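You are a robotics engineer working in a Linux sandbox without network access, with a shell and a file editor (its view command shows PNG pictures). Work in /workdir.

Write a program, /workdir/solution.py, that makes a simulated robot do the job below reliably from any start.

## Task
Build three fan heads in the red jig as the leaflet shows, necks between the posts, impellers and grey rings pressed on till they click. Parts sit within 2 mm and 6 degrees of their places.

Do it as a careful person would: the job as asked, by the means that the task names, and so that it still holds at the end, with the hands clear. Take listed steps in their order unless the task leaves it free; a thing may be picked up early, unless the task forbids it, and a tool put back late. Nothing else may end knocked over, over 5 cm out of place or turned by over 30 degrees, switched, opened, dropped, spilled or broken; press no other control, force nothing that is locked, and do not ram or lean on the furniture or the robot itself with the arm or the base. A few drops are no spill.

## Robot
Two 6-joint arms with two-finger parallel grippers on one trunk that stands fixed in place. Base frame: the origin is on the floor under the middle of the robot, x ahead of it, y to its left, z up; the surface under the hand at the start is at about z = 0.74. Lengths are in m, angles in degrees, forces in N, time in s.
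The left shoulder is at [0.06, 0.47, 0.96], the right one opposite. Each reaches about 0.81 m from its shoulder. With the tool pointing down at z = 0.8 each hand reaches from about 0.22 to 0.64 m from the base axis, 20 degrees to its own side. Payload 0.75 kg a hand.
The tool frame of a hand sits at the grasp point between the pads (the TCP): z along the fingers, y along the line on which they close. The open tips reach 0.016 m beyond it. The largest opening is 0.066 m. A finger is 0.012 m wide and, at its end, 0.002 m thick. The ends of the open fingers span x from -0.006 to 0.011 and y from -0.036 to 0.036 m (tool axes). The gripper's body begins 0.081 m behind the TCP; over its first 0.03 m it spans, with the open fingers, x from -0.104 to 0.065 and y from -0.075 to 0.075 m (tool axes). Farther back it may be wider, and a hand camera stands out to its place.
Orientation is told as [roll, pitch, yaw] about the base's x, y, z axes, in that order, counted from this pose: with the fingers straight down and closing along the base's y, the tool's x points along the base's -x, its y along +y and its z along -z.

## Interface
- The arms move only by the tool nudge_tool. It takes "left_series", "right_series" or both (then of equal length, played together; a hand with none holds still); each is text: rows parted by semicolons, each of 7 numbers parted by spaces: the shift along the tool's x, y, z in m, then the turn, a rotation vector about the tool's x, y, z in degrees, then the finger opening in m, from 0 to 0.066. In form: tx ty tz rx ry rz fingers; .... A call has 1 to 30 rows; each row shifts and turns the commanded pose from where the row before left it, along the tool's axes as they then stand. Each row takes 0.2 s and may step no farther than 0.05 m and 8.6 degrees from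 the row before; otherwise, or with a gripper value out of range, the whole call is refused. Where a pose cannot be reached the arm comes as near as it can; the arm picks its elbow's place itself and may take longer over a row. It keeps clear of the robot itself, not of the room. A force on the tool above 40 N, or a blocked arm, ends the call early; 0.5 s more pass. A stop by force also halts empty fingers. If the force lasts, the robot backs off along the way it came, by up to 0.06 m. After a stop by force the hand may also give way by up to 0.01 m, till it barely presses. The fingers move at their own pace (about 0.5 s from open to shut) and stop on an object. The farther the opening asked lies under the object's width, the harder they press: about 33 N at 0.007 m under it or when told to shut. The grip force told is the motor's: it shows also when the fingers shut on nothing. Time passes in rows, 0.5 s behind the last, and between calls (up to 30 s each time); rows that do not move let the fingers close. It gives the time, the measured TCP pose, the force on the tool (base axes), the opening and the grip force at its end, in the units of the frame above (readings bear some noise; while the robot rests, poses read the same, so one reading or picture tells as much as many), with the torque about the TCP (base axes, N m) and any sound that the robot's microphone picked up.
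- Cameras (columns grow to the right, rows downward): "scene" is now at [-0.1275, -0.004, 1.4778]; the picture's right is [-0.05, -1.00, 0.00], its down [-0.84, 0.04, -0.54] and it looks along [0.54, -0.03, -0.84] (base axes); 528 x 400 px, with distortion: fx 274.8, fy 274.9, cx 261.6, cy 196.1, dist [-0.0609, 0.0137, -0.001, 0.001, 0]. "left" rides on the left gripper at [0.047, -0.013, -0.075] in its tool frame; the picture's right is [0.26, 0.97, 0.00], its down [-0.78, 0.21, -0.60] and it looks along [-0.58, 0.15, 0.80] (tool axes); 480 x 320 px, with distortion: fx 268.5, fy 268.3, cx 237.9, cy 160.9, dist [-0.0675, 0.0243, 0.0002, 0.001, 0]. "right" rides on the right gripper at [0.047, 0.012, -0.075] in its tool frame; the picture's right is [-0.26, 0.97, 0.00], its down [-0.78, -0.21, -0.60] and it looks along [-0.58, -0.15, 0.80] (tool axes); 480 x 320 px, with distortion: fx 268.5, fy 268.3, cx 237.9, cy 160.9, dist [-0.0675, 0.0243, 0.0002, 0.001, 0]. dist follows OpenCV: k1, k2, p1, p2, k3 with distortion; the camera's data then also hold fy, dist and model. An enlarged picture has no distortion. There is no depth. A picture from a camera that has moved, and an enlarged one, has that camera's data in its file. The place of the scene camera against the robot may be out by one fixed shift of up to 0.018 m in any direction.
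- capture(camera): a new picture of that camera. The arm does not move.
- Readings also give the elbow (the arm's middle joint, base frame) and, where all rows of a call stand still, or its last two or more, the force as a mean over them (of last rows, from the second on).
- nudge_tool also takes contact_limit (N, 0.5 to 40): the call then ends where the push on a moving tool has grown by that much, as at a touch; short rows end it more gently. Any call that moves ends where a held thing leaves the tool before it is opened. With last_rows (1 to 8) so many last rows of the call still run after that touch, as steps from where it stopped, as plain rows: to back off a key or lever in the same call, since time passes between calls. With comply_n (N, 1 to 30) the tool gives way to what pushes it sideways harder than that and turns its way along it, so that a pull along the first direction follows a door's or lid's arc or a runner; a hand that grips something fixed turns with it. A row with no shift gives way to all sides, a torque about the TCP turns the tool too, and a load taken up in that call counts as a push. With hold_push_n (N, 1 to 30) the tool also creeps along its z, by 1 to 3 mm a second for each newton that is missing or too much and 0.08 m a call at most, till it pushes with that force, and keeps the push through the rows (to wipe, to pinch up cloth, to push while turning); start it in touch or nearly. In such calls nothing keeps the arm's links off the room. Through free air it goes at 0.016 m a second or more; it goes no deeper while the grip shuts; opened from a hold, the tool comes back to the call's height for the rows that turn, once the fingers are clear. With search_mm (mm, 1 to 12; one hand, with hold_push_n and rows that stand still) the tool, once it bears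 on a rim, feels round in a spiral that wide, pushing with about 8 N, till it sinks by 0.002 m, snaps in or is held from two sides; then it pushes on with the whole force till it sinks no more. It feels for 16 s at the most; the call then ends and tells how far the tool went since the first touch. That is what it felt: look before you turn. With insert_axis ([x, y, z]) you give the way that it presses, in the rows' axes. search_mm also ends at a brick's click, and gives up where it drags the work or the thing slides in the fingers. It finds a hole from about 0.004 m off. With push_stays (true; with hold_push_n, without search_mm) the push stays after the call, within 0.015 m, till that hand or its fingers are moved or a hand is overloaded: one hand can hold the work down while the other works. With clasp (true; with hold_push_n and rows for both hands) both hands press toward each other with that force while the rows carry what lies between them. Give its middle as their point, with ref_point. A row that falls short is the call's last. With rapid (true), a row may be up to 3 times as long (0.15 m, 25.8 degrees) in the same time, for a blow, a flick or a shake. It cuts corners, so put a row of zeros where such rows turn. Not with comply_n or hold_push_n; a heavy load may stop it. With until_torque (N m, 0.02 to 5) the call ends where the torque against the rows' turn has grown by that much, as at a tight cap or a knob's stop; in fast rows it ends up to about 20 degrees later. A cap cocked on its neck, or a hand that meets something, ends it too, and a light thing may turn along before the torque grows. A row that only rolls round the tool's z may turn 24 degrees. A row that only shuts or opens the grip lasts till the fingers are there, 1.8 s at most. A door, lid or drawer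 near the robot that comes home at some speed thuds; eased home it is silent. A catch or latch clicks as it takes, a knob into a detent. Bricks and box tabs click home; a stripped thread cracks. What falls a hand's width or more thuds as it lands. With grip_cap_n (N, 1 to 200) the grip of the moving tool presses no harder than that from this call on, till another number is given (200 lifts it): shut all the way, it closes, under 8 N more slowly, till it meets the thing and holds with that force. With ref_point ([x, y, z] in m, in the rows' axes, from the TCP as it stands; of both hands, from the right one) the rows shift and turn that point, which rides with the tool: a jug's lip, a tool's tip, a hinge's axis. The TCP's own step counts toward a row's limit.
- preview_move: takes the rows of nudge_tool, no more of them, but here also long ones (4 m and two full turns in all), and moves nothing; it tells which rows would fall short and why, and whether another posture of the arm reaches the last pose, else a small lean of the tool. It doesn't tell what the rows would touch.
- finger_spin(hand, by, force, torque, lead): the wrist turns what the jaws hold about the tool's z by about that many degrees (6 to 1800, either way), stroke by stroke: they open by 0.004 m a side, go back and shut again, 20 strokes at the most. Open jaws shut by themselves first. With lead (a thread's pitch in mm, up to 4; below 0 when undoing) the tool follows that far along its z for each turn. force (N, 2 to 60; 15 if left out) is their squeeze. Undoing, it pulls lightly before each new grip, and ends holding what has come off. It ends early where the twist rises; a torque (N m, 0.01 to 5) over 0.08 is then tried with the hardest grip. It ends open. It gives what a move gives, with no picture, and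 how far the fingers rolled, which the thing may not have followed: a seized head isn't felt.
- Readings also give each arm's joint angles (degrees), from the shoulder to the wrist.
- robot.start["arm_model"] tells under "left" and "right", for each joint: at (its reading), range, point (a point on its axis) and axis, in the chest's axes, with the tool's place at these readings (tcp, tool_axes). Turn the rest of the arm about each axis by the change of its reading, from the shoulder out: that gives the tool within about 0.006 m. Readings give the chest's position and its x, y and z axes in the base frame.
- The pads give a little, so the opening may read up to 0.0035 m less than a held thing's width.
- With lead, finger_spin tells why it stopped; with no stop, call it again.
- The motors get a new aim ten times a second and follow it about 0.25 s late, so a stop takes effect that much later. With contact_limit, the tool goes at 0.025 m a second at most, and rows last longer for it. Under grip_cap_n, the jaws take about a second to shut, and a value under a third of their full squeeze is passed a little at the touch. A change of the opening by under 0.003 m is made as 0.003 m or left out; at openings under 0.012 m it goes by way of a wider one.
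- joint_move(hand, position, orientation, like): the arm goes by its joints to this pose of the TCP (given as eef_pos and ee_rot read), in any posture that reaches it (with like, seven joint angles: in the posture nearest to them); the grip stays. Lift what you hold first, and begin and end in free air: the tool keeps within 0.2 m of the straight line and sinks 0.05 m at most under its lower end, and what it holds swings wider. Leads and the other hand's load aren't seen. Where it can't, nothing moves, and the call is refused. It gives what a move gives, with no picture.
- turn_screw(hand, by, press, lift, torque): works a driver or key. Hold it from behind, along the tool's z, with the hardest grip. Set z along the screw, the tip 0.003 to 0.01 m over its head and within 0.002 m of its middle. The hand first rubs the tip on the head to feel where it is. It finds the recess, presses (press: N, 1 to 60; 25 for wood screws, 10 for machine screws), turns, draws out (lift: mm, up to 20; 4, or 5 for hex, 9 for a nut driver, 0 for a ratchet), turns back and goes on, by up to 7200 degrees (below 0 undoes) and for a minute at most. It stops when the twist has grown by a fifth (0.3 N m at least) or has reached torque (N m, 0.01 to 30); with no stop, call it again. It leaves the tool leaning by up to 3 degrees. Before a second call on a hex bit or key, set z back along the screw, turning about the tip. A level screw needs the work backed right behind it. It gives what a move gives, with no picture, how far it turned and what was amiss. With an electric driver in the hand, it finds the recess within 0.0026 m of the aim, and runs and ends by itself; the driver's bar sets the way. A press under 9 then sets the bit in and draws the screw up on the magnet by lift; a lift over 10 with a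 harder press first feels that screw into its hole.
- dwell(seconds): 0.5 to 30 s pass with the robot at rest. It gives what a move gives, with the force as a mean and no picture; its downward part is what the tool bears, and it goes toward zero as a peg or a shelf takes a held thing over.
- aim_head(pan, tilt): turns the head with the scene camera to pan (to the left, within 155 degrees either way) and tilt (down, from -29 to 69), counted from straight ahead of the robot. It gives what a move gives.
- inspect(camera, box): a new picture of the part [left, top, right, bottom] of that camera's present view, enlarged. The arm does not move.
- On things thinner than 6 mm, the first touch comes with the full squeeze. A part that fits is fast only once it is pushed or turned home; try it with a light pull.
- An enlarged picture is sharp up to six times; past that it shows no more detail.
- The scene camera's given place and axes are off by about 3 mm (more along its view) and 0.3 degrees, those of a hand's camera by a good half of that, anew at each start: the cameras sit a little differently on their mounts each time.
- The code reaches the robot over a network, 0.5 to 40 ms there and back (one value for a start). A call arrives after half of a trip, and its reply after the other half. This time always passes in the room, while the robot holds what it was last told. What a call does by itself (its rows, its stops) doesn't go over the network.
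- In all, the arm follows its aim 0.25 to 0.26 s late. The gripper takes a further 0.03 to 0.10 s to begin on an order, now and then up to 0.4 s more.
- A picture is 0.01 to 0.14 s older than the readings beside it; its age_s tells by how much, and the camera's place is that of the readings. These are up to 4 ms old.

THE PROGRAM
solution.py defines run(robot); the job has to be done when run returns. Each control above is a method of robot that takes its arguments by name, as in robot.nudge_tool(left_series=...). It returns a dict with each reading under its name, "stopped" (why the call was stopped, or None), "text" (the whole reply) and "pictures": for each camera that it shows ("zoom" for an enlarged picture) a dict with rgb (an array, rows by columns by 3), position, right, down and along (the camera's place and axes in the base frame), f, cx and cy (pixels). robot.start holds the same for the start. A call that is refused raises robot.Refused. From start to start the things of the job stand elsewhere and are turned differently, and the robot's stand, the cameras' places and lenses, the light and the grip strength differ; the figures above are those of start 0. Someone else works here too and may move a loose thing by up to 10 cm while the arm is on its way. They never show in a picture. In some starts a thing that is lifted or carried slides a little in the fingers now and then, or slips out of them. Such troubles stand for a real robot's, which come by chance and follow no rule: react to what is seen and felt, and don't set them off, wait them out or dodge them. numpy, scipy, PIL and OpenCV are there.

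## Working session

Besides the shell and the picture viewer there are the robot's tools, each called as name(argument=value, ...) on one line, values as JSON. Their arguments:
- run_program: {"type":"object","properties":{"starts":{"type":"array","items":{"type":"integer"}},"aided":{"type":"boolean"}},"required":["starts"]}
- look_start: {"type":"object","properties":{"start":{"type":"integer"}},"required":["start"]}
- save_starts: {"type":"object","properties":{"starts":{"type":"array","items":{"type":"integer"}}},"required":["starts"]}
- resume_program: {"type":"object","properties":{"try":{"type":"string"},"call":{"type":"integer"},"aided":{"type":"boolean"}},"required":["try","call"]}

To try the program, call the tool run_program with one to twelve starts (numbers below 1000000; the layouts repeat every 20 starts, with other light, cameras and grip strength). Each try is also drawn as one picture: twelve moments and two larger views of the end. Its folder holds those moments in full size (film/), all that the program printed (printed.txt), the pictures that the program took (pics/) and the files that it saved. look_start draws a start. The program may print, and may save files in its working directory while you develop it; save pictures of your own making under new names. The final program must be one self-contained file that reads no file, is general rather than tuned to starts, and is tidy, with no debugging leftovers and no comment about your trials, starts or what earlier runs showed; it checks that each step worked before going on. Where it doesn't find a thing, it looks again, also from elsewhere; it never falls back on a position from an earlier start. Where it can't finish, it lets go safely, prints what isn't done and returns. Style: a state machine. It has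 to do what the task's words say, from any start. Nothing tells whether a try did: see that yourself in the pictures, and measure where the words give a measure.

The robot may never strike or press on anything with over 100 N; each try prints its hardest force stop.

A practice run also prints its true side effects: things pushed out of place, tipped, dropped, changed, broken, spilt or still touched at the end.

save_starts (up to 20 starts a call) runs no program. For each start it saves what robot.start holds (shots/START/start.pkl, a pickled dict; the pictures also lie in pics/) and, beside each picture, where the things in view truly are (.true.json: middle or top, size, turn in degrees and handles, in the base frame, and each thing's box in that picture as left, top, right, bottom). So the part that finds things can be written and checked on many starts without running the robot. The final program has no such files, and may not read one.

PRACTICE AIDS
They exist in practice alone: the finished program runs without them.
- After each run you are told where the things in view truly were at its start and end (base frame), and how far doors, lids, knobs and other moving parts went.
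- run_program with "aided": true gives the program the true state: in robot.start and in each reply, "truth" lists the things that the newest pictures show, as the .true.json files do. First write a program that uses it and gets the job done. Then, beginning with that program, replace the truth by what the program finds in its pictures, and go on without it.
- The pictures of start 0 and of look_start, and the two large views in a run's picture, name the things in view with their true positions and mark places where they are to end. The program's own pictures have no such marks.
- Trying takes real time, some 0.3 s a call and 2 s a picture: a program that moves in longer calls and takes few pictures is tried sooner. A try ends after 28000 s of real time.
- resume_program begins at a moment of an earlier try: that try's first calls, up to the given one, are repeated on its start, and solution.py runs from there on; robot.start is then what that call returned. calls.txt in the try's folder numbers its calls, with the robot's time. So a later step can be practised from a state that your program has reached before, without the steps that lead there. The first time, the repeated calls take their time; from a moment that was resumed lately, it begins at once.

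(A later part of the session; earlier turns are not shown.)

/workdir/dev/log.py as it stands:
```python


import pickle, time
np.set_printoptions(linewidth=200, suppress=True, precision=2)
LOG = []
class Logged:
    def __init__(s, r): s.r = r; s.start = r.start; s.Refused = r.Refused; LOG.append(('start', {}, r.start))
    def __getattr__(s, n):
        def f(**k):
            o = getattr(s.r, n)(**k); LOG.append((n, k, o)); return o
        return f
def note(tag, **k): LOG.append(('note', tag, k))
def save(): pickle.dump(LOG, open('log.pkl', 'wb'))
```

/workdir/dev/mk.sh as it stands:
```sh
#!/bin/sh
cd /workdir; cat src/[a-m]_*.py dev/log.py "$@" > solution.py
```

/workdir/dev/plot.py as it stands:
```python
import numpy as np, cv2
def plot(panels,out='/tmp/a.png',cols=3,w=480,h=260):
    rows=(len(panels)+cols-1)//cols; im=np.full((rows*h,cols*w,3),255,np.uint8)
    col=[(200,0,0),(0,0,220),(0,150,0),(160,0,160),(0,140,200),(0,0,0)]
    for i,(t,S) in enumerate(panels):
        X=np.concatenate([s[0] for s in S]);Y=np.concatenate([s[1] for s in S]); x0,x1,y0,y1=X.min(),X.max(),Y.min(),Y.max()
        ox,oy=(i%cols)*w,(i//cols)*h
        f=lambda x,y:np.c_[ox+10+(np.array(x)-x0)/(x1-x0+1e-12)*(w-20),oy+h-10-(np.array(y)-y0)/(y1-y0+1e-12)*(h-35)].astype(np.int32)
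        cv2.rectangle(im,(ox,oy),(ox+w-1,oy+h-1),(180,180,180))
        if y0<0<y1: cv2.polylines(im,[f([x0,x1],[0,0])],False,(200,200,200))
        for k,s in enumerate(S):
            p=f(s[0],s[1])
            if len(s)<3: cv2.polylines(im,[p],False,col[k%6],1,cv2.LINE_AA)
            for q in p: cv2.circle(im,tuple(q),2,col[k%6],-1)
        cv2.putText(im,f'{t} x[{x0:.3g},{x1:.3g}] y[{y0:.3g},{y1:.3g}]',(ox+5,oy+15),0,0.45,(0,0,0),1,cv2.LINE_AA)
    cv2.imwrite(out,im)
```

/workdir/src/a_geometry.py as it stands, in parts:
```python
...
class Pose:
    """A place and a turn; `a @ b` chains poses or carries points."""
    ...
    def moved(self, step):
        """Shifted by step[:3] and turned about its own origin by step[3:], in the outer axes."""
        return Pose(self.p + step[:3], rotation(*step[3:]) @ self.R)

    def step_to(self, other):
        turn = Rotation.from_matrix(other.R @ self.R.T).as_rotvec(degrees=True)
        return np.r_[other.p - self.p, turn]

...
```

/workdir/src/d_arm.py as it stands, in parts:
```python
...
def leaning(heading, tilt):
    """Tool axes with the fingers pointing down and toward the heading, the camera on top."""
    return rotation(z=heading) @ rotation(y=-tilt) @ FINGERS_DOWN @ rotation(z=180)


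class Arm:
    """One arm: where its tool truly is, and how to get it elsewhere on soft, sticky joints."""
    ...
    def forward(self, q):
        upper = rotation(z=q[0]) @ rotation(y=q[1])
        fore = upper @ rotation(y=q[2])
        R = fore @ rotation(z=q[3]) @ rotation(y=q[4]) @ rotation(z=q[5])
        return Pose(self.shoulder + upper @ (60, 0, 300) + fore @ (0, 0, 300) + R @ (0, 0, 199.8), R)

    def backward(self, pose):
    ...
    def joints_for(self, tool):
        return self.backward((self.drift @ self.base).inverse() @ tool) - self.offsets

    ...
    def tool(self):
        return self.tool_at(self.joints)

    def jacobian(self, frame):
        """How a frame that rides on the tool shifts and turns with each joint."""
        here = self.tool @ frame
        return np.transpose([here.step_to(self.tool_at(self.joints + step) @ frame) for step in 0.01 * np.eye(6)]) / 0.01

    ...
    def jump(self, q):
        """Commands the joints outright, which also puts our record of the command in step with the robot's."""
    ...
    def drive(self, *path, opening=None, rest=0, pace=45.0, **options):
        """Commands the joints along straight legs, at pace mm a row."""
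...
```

View /tmp/a.png

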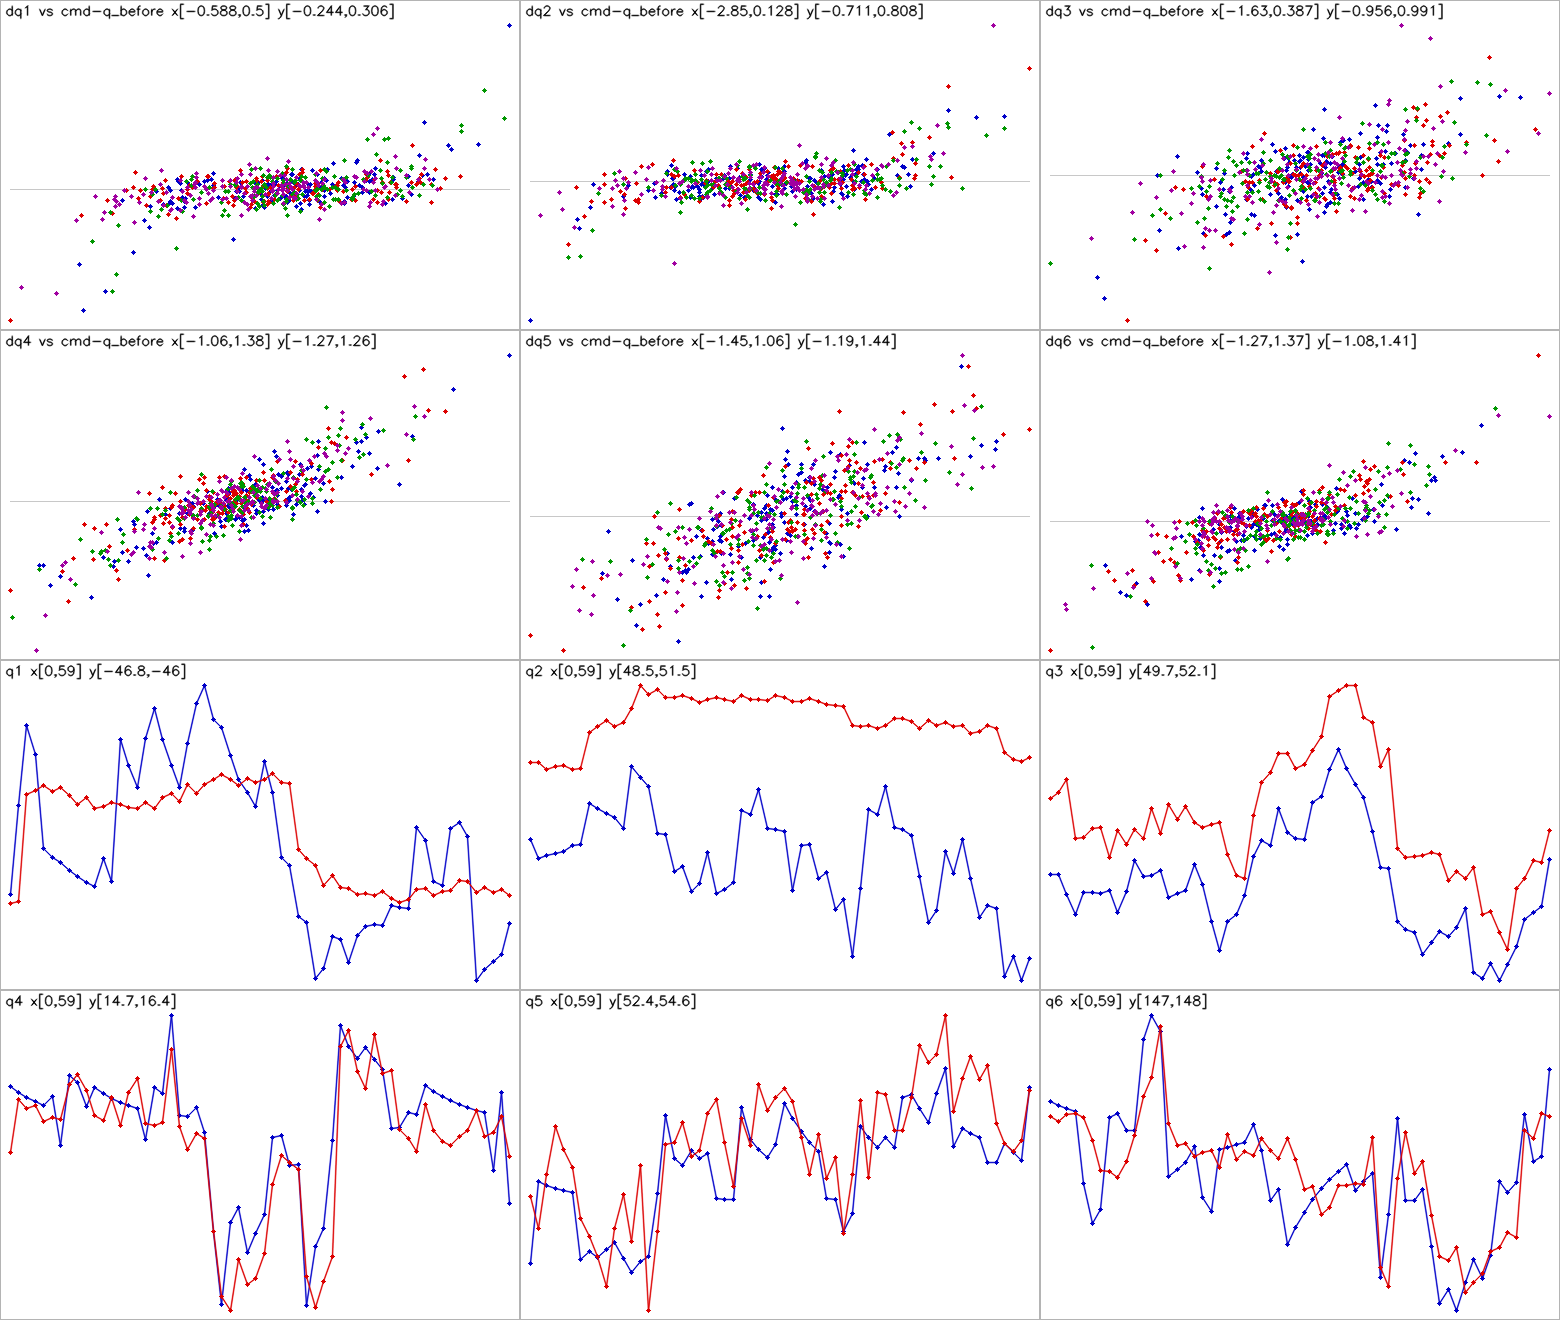

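```bash
cd /workdir/dev; cat > an11.py <<'E'
from dl import *
from plot import plot
class Rb: start=pickle.load(open('../shots/0/start.pkl','rb'))
X=[];Y=[];E=[]
for r in('010_start1','010_start2'):
    for h in('left','right'):
        a=Arm(Rb,h); L=pickle.load(open(f'../runs/{r}/log.pkl','rb'))
        D=[(o,L[i-1][2]) for i,(n,t,o) in enumerate(L) if n=='note' and o['h']==h and t=='small']
        c=np.array([o['cmd'] for o,_ in D]); q=np.array([o['q'] for o,_ in D]); s=np.array([-1,1,1,-1,1,-1]) if h=='left' else np.ones(6)
        qj=np.array([np.array(p[h+'_joint angles'])[[0,1,3,4,5,6]]*s for _,p in D]); print('ik vs joint reading',(q-qj).mean(0),(q-qj).std(0))
        q=qj; lag=q-c; lag-=lag.mean(0); dc=np.diff(c,axis=0)
        X.append(np.c_[dc,lag[:-1]]); Y.append(lag[1:]); a.joints=q[0]; J=a.jacobian(Pose())
X=np.vstack(X);Y=np.vstack(Y); B=np.linalg.lstsq(X,Y,rcond=None)[0]; print(B.T); R=Y-X@B; print(R.std(0)); print(np.corrcoef(R.T)); print(J); print((R@J.T).std(0))
plot([('res3 vs res5',[(R[:,2],R[:,4],0)]),('res4 vs res6',[(R[:,3],R[:,5],0)]),('res5 vs |dc|',[(np.linalg.norm(X[:,:6]@J[:3].T,axis=1),R[:,4],0)])],h=400)
E
python3 an11.py
```

```text
ik vs joint reading [-0.   -0.09  0.1  -0.03  0.04 -0.03] [0.03 0.05 0.08 0.06 0.07 0.06]
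ik vs joint reading [-0.   -0.1   0.1   0.03  0.03  0.03] [0.04 0.05 0.08 0.06 0.07 0.06]
ik vs joint reading [-0.01 -0.1   0.1  -0.02  0.03 -0.03] [0.03 0.05 0.09 0.06 0.08 0.07]
ik vs joint reading [-0.   -0.09  0.09  0.03  0.04  0.02] [0.03 0.05 0.09 0.05 0.07 0.06]
[[-0.86  0.   -0.01  0.01  0.    0.01  0.89  0.   -0.    0.01 -0.    0.01]
 [ 0.01 -0.92 -0.02 -0.01 -0.03 -0.01 -0.04  0.9  -0.02  0.   -0.02 -0.01]
 [ 0.02  0.08 -0.62 -0.02  0.08 -0.01 -0.03 -0.01  0.62 -0.   -0.1  -0.02]
 [-0.02  0.03 -0.03 -0.34  0.02  0.   -0.02 -0.01  0.02  0.19  0.   -0.02]
 [-0.02 -0.18 -0.07 -0.02 -0.34 -0.01 -0.   -0.   -0.06 -0.02  0.25  0.06]
 [-0.02 -0.02 -0.01  0.03 -0.   -0.53  0.09  0.01 -0.02  0.06  0.01  0.51]]
[0.03 0.07 0.13 0.14 0.23 0.13]
[[ 1.   -0.02  0.04 -0.05 -0.02  0.13]
 [-0.02  1.   -0.15  0.    0.18 -0.02]
 [ 0.04 -0.15  1.    0.   -0.63  0.01]
 [-0.05  0.    0.    1.   -0.01 -0.53]
 [-0.02  0.18 -0.63 -0.01  1.   -0.  ]
 [ 0.13 -0.02  0.01 -0.53 -0.    1.  ]]
[[ -7.73  -1.12  -2.83  -2.07  -1.73   0.  ]
 [  8.31  -1.2   -3.02   1.72  -2.7   -0.  ]
 [  0.   -11.32  -6.6   -0.76  -1.38   0.  ]
 [  0.    -0.73  -0.73   0.67  -0.74   0.45]
 [  0.     0.68   0.68   0.71   0.61   0.16]
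 [  1.    -0.     0.    -0.21  -0.27  -0.88]]
[0.52 0.62 1.03 0.17 0.16 0.12]
```

View /tmp/a.png

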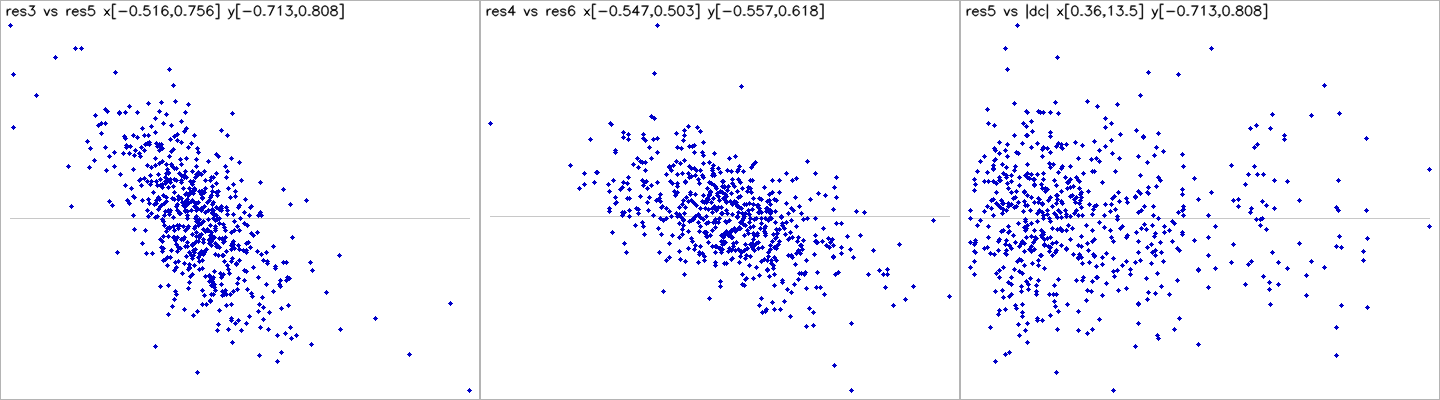

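```bash
cd /workdir/dev
python3 - <<'E'
from dl import *
class Rb: start=pickle.load(open('../shots/0/start.pkl','rb'))
for tag in('down2','up'):
  D=[]
  for r in('010_start1','010_start2'):
    for n,t,o in pickle.load(open(f'../runs/{r}/log.pkl','rb')):
        if n=='note' and t==tag: a=Arm(Rb,o['h']); p=a.forward(o['q']).p-a.shoulder; D.append(np.r_[np.hypot(*p[:2])/100-6,o['q']-o['cmd']])
  D=np.array(D)
  for j in(2,3,5): c=np.polyfit(D[:,0],D[:,j],1); print(tag,j,c,(D[:,j]-np.polyval(c,D[:,0])).std())
E
cat > x2.py <<'E'
MID=np.array([0,1.3,0.6,0,0.1,0]); BAND=np.array([.25,.8,.38,.12,.15,.3])
def change_for(a,frame,goal,reg):
    err=(a.tool@frame).step_to(goal); J=a.jacobian(frame); W=1/np.array([.3,.3,1,.5,.5,2])
    A=np.vstack([J*W[:,None],np.diag(reg)]); b=np.r_[err*W,np.zeros(6)]
    x=np.linalg.lstsq(A,b,rcond=None)[0]
    if -0.7<x[1]<0: A[7,1]=1e3; x=np.linalg.lstsq(A,b,rcond=None)[0]
    return x
def lag(x): return MID-BAND*np.clip(x/[.08,.1,.15,.15,.15,.2],-1,1)
def run(robot):
    robot=Logged(robot); rng=np.random.default_rng(0)
    A=[Arm(robot,h) for h in('left','right')]
    for a in A: a.jump(a.backward(Pose((300,470*a.side,1000),leaning(30*a.side,10))))
    F=Pose((0,0,30))
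    for a in A:
        for i in range(27):
            r=rng.uniform(560,665); an=rng.uniform(-50,-30)*a.side; p=a.shoulder+[r*np.cos(np.radians(an)),r*np.sin(np.radians(an)),0]; p[2]=850
            T=Pose(p,leaning(an+a.side*22,30)); var=i%3
            q1=a.joints_for(T.moved([0,0,70,0,0,0])); q2=a.joints_for(T.moved([0,0,15,0,0,0])); a.drive(q1-MID,q2-lag(q2-q1),rest=1)
            trim=np.zeros(6); last=lag(q2-q1); E=[(a.tool@F).step_to(T@F)]
            for dz in (8,3,3,3,3,-1,-3):
                G=(T@F).moved([0,0,dz,0,0,0]); x=change_for(a,F,G,[1,1,1,1,1,.3] if var<2 else [6,3,1,1,1,.3]); want=a.joints+x
                if var==1: a.drive(a.command+0.8*x-(lag(x)-last)); last=lag(x)
                else: a.drive(want-lag(x)+trim); trim+=0.3*np.clip(want-a.joints,-.3,.3)
                E.append((a.tool@F).step_to(G))
            note('trial',var=var,E=np.array(E))
        a.jump(a.backward(Pose((300,470*a.side,1000),leaning(30*a.side,10))))
    save()
    for v in range(3):
        E=np.array([o['E'] for n,t,o in LOG if n=='note' and o['var']==v]); print(v,'lat',np.sqrt((E[...,:2]**2).sum(2).mean(0)),'z',E[...,2].mean(0),E[...,2].std(0),'tilt',np.sqrt((E[...,3:5]**2).sum(2).mean(0)))
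E
./mk.sh dev/x2.py
```

```text
down2 2 [0.08 0.47] 0.16224159277143993
down2 3 [0.12 0.21] 0.27257417843769455
down2 5 [-0.04  0.21] 0.23851088375927013
up 2 [0.32 1.96] 0.21028247908938888
up 3 [0.12 1.31] 0.3815133630130327
up 5 [-0.03 -0.28] 0.29107494067876954
```

run_program(starts=[3], aided=true)

```text
start 3: the program ran to its end; ended at 402 s after 436 calls; force stops 0; side effects: none; picture: runs/011_start3/film.png
truly, at the start (base frame, m): rear grille middle [0.505, 0.213, 0.752], turned -77.0 degrees; small motor middle [0.389, -0.286, 0.758], turned 44.0 degrees; head barrel middle [0.417, 0.211, 0.762], turned -94.0 degrees; circuit board carrier middle [0.542, -0.258, 0.752], turned 178.0 degrees; rear grille middle [0.503, 0.307, 0.752], turned -55.0 degrees; small motor middle [0.405, -0.374, 0.758], turned 53.0 degrees; head barrel middle [0.413, 0.301, 0.762], turned -89.0 degrees; circuit board carrier middle [0.558, -0.346, 0.752], turned -3.0 degrees; rear grille middle [0.498, 0.395, 0.752], turned 114.0 degrees; small motor middle [0.422, -0.465, 0.758], turned -54.0 degrees; head barrel middle [0.407, 0.388, 0.762], turned -83.0 degrees; circuit board carrier middle [0.571, -0.433, 0.752], turned -57.0 degrees; black impeller middle [0.457, -0.276, 0.752], turned 105.0 degrees; grey front ring middle [0.592, 0.222, 0.75], turned -117.0 degrees; black impeller middle [0.477, -0.363, 0.752], turned 173.0 degrees; grey front ring middle [0.587, 0.308, 0.75], turned -93.0 degrees
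truly, at the end (base frame, m): rear grille middle [0.505, 0.213, 0.752], turned -77.0 degrees; small motor middle [0.389, -0.286, 0.758], turned 44.0 degrees; head barrel middle [0.417, 0.211, 0.762], turned -94.0 degrees; circuit board carrier middle [0.542, -0.258, 0.752], turned 178.0 degrees; rear grille middle [0.503, 0.307, 0.752], turned -55.0 degrees; small motor middle [0.405, -0.374, 0.758], turned 53.0 degrees; head barrel middle [0.413, 0.301, 0.762], turned -89.0 degrees; circuit board carrier middle [0.558, -0.346, 0.752], turned -3.0 degrees; rear grille middle [0.498, 0.395, 0.752], turned 114.0 degrees; small motor middle [0.422, -0.465, 0.758], turned -54.0 degrees; head barrel middle [0.407, 0.388, 0.762], turned -83.0 degrees; circuit board carrier middle [0.571, -0.433, 0.752], turned -57.0 degrees; black impeller middle [0.457, -0.276, 0.752], turned 105.0 degrees; grey front ring middle [0.592, 0.222, 0.75], turned -117.0 degrees; black impeller middle [0.477, -0.363, 0.752], turned 173.0 degrees; grey front ring middle [0.587, 0.308, 0.75], turned -93.0 degrees
0 lat [1.98 1.38 0.83 1.08 1.13 0.88 1.19 0.93] z [-14.96  -0.86  -0.54   0.39  -0.02  -0.09  -0.67   0.17] [1.53 1.51 1.21 1.31 1.3  0.88 1.55 1.34] tilt [0.32 0.33 0.28 0.3  0.3  0.27 0.32 0.27]
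1 lat [2.28 1.41 1.27 1.22 1.53 1.3  1.37 1.14] z [-15.3   -1.42  -1.49   0.51   0.24   0.22  -1.67   0.02] [1.76 0.96 1.5  1.19 1.09 1.2  1.59 1.76] tilt [0.26 0.29 0.36 0.42 0.44 0.29 0.31 0.42]
2 lat [2.13 1.2  1.14 1.13 1.07 0.95 1.17 1.  ] z [-15.05  -0.67  -1.06  -0.02  -0.44   0.46  -0.43   0.05] [1.28 1.84 1.27 1.62 1.35 1.22 1.97 1.41] tilt [0.31 0.49 0.38 0.44 0.37 0.33 0.41 0.23]
```

```bash
cd /workdir && ls -la . src dev runs && cat src/a_geometry.py
```

```text
.:
total 64
drwxr-xr-x  8 agent agent  4096 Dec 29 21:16 .
drwxr-xr-x 22 root  root   4096 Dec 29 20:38 ..
drwxr-xr-x  2 agent agent  4096 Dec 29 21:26 dev
drwxr-xr-x  2 agent agent  4096 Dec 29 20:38 pics
drwxr-xr-x 13 agent agent  4096 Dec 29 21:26 runs
drwxr-xr-x 22 agent agent  4096 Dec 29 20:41 shots
-rw-r--r--  1 agent agent 26027 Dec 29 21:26 solution.py
drwxr-xr-x  2 agent agent  4096 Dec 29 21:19 src
drwxr-xr-x  3 agent agent  4096 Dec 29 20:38 start0

dev:
total 245348
drwxr-xr-x 2 agent agent      4096 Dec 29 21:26 .
drwxr-xr-x 8 agent agent      4096 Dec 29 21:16 ..
-rw-r--r-- 1 agent agent       875 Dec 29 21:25 an10.py
-rw-r--r-- 1 agent agent      1109 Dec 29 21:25 an11.py
-rw-r--r-- 1 agent agent       777 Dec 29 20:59 an5.py
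-rw-r--r-- 1 agent agent       466 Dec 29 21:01 an6.py
-rw-r--r-- 1 agent agent       787 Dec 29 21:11 an7.py
-rw-r--r-- 1 agent agent       856 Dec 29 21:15 an8.py
-rw-r--r-- 1 agent agent       740 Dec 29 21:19 an9.py
-rw-r--r-- 1 agent agent      1074 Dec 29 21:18 blade.py
-rw-r--r-- 1 agent agent       630 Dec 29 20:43 cam.py
-rw-r--r-- 1 agent agent      1222 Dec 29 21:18 circ.py
-rw-r--r-- 1 agent agent      2211 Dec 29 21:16 dl.py
-rw-r--r-- 1 agent agent       746 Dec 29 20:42 e1.py
-rw-r--r-- 1 agent agent       684 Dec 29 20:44 e2.py
-rw-r--r-- 1 agent agent      1151 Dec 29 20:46 e3.py
-rw-r--r-- 1 agent agent      1682 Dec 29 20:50 e4.py
-rw-r--r-- 1 agent agent      1120 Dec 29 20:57 e5.py
-rw-r--r-- 1 agent agent       857 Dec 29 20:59 e6.py
-rw-r--r-- 1 agent agent      2417 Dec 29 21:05 e7.py
-rw-r--r-- 1 agent agent      1928 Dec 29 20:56 err1.py
-rw-r--r-- 1 agent agent      1805 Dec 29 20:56 err2.py
-rw-r--r-- 1 agent agent      1053 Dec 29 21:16 fing.py
-rw-r--r-- 1 agent agent      1187 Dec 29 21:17 fing2.py
-rw-r--r-- 1 agent agent      3092 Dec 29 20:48 fit0.py
-rw-r--r-- 1 agent agent      1302 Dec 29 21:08 grip.py
-rw-r--r-- 1 agent agent  77313732 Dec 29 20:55 jigba.pkl
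-rw-r--r-- 1 agent agent      5547 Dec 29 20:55 jigba.py
-rw-r--r-- 1 agent agent      3464 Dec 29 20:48 jigfit.py
-rw-r--r-- 1 agent agent       422 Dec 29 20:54 ld.py
-rw-r--r-- 1 agent agent       453 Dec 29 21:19 log.py
-rwxr-xr-x 1 agent agent        72 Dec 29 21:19 mk.sh
-rw-r--r-- 1 agent agent       624 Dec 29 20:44 mont.py
-rw-r--r-- 1 agent agent      1043 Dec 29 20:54 plot.py
-rw-r--r-- 1 agent agent      2328 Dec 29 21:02 prof.py
-rw-r--r-- 1 agent agent 173746980 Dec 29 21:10 prof2.pkl
-rw-r--r-- 1 agent agent      2368 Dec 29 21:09 prof2.py
-rw-r--r-- 1 agent agent      1484 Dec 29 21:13 tri.py
-rw-r--r-- 1 agent agent      1165 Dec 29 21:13 tri2.py
-rw-r--r-- 1 agent agent      1164 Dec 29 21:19 x1.py
-rw-r--r-- 1 agent agent      1897 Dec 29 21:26 x2.py
-rw-r--r-- 1 agent agent      5330 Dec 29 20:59 xlib.py

runs:
total 52
drwxr-xr-x 13 agent agent 4096 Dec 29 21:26 .
drwxr-xr-x  8 agent agent 4096 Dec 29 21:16 ..
drwxr-xr-x  4 agent agent 4096 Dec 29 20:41 002_start0
drwxr-xr-x  4 agent agent 4096 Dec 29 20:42 003_start0
drwxr-xr-x  4 agent agent 4096 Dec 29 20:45 004_start0
drwxr-xr-x  4 agent agent 4096 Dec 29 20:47 005_start0
drwxr-xr-x  4 agent agent 4096 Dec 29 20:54 006_start0
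drwxr-xr-x  4 agent agent 4096 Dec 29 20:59 007_start0
drwxr-xr-x  4 agent agent 4096 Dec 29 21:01 008_start0
drwxr-xr-x  4 agent agent 4096 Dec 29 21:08 009_start0
drwxr-xr-x  4 agent agent 4096 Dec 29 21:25 010_start1
drwxr-xr-x  4 agent agent 4096 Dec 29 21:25 010_start2
drwxr-xr-x  4 agent agent 4096 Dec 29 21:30 011_start3

src:
total 40
drwxr-xr-x 2 agent agent 4096 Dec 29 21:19 .
drwxr-xr-x 8 agent agent 4096 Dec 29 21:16 ..
-rw-r--r-- 1 agent agent 5551 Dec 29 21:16 a_geometry.py
-rw-r--r-- 1 agent agent 5813 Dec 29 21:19 b_shapes.py
-rw-r--r-- 1 agent agent 7261 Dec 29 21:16 c_vision.py
-rw-r--r-- 1 agent agent 5052 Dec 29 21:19 d_arm.py
import cv2
import numpy as np
from scipy.ndimage import gaussian_filter1d
from scipy.optimize import least_squares, lsq_linear
from scipy.spatial import ConvexHull
from scipy.spatial.transform import Rotation

UP = np.array([0.0, 0.0, 1.0])


# ---------------------------------------------------------------- geometry

def rotation(x=0.0, y=0.0, z=0.0):
    """Matrix of a rotation vector."""
    return cv2.Rodrigues(np.radians([x, y, z]))[0]


def wrapped(angle):
    return (angle + 180.0) % 360.0 - 180.0


def unit(v):
    return v / (np.linalg.norm(v, axis=-1, keepdims=True) + 1e-12)


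class Pose:
    """A place and a turn; `a @ b` chains poses or carries points."""

    def __init__(self, p=(0, 0, 0), R=np.eye(3)):
        self.p, self.R = np.array(p, float), R

    def __matmul__(self, other):
        if isinstance(other, Pose):
            return Pose(self @ other.p, self.R @ other.R)
        return np.asarray(other, float) @ self.R.T + self.p

    def inverse(self):
        return Pose(-self.p @ self.R, self.R.T)

    def moved(self, step):
        """Shifted by step[:3] and turned about its own origin by step[3:], in the outer axes."""
        return Pose(self.p + step[:3], rotation(*step[3:]) @ self.R)

    def step_to(self, other):
        turn = Rotation.from_matrix(other.R @ self.R.T).as_rotvec(degrees=True)
        return np.r_[other.p - self.p, turn]

    @property
    def tilt(self):
        return np.degrees(np.arccos(np.clip(self.R[2, 2], -1, 1)))

    @property
    def yaw(self):
        return np.degrees(np.arctan2(self.R[1, 0] - self.R[0, 1], self.R[0, 0] + self.R[1, 1]))


class Tube:
    """A solid ring about the z axis."""

    def __init__(self, inner, outer, bottom, top):
        self.inner, self.outer, self.bottom, self.top = inner or -99.0, outer, bottom, top

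    def distance(self, points):
        r, z = np.hypot(points[..., 0], points[..., 1]), points[..., 2]
        return np.maximum(np.maximum(r - self.outer, self.inner - r), np.maximum(z - self.top, self.bottom - z))

    def blocks(self, eye, points, margin):
        """Which sight lines from the points to the eye pass through the solid, grown by margin."""
        ray = eye - points + 1e-9
        ends = (np.array([[self.bottom - margin], [self.top + margin]]) - points[:, 2]) / ray[:, 2]
        first, last = np.clip(np.sort(ends, axis=0), 0, 1)
        nearest = -(points[:, :2] * ray[:, :2]).sum(1) / (ray[:, :2] ** 2).sum(1)
        r = [np.hypot(*(points[:, :2] + t[:, None] * ray[:, :2]).T)
             for t in (np.clip(nearest, first, last), first, last)]
        return (last > first) & (r[0] < self.outer + margin) & (np.maximum(r[1], r[2]) > self.inner - margin)


class Hull:
    """The convex solid round some corners."""

    def __init__(self, corners):
        planes = np.unique(ConvexHull(corners).equations.round(6), axis=0)
        self.normals, self.offsets = planes[:, :3], planes[:, 3]

    def distance(self, points):
        return (points @ self.normals.T + self.offsets).max(-1)

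    def blocks(self, eye, points, margin):
        outside = points @ self.normals.T + self.offsets - margin
        rate = (eye - points) @ self.normals.T + 1e-9
        crossing = -outside / rate
        first = np.where(rate < 0, crossing, 0).max(1).clip(0)
        return first < np.where(rate > 0, crossing, 1).min(1).clip(None, 1)


def box(xs, ys, zs):
    return Hull([(x, y, z) for x in xs for y in ys for z in zs])


# An edge is a table with a row for each sample point.  CONTRAST is the change of colour on crossing
# it to the left of its direction (zero: any change).  It shows only to an eye toward which FACE
# points by a cosine of LEAST or more.
POINT, TANGENT, CONTRAST, FACE, LEAST = slice(0, 3), slice(3, 6), slice(6, 9), slice(9, 12), 12
BRIGHT, RED, BLUE, ANY = unit(np.array([[1.0, 1, 1], [1, -1, 0], [-1, 0, 1], [0, 0, 0]]))


def curve(points, contrast, wall=0, least=0.1):
    """An edge through the points.  With wall=1 (-1) the wall on its right (left) must face the eye."""
    points = np.asarray(points, float)
    tangents = unit(np.gradient(points, axis=0))
    face = wall * np.cross(tangents, UP) if wall else np.tile(UP, (len(points), 1))
    return np.c_[points, tangents, np.tile(contrast, (len(points), 1)), face, np.full(len(points), least)]


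def circle(r, z, contrast, at=(0, 0), **sight):
    angles = np.linspace(0, 2 * np.pi, int(24 + 2.4 * r), endpoint=False)
    return curve(np.c_[at[0] + r * np.cos(angles), at[1] + r * np.sin(angles), z + 0 * angles], contrast, **sight)


def line(a, b, contrast, spacing=2.5, **sight):
    count = max(3, int(np.linalg.norm(np.subtract(a, b)) / spacing))
    return curve(np.linspace(a, b, count + 2)[1:-1], contrast, **sight)


def carried(edges, pose):
    edges = edges.copy()
    edges[:, POINT] = pose @ edges[:, POINT]
    edges[:, TANGENT] = edges[:, TANGENT] @ pose.R.T
    edges[:, FACE] = edges[:, FACE] @ pose.R.T
    return edges


class Shape:
    """Solids, which hide things and stand in the way, and the edges by which the shape is seen."""

    def __init__(self, solids, edges):
        self.solids, self.edges = solids, np.vstack(edges)

    def distance(self, pose, points):
        local = pose.inverse() @ points
        return np.min([solid.distance(local) for solid in self.solids], axis=0)

    def hides(self, pose, eye, points, margin):
        back = pose.inverse()
        eye, points = back @ eye, back @ points
        return np.any([solid.blocks(eye, points, margin) for solid in self.solids], axis=0)
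```

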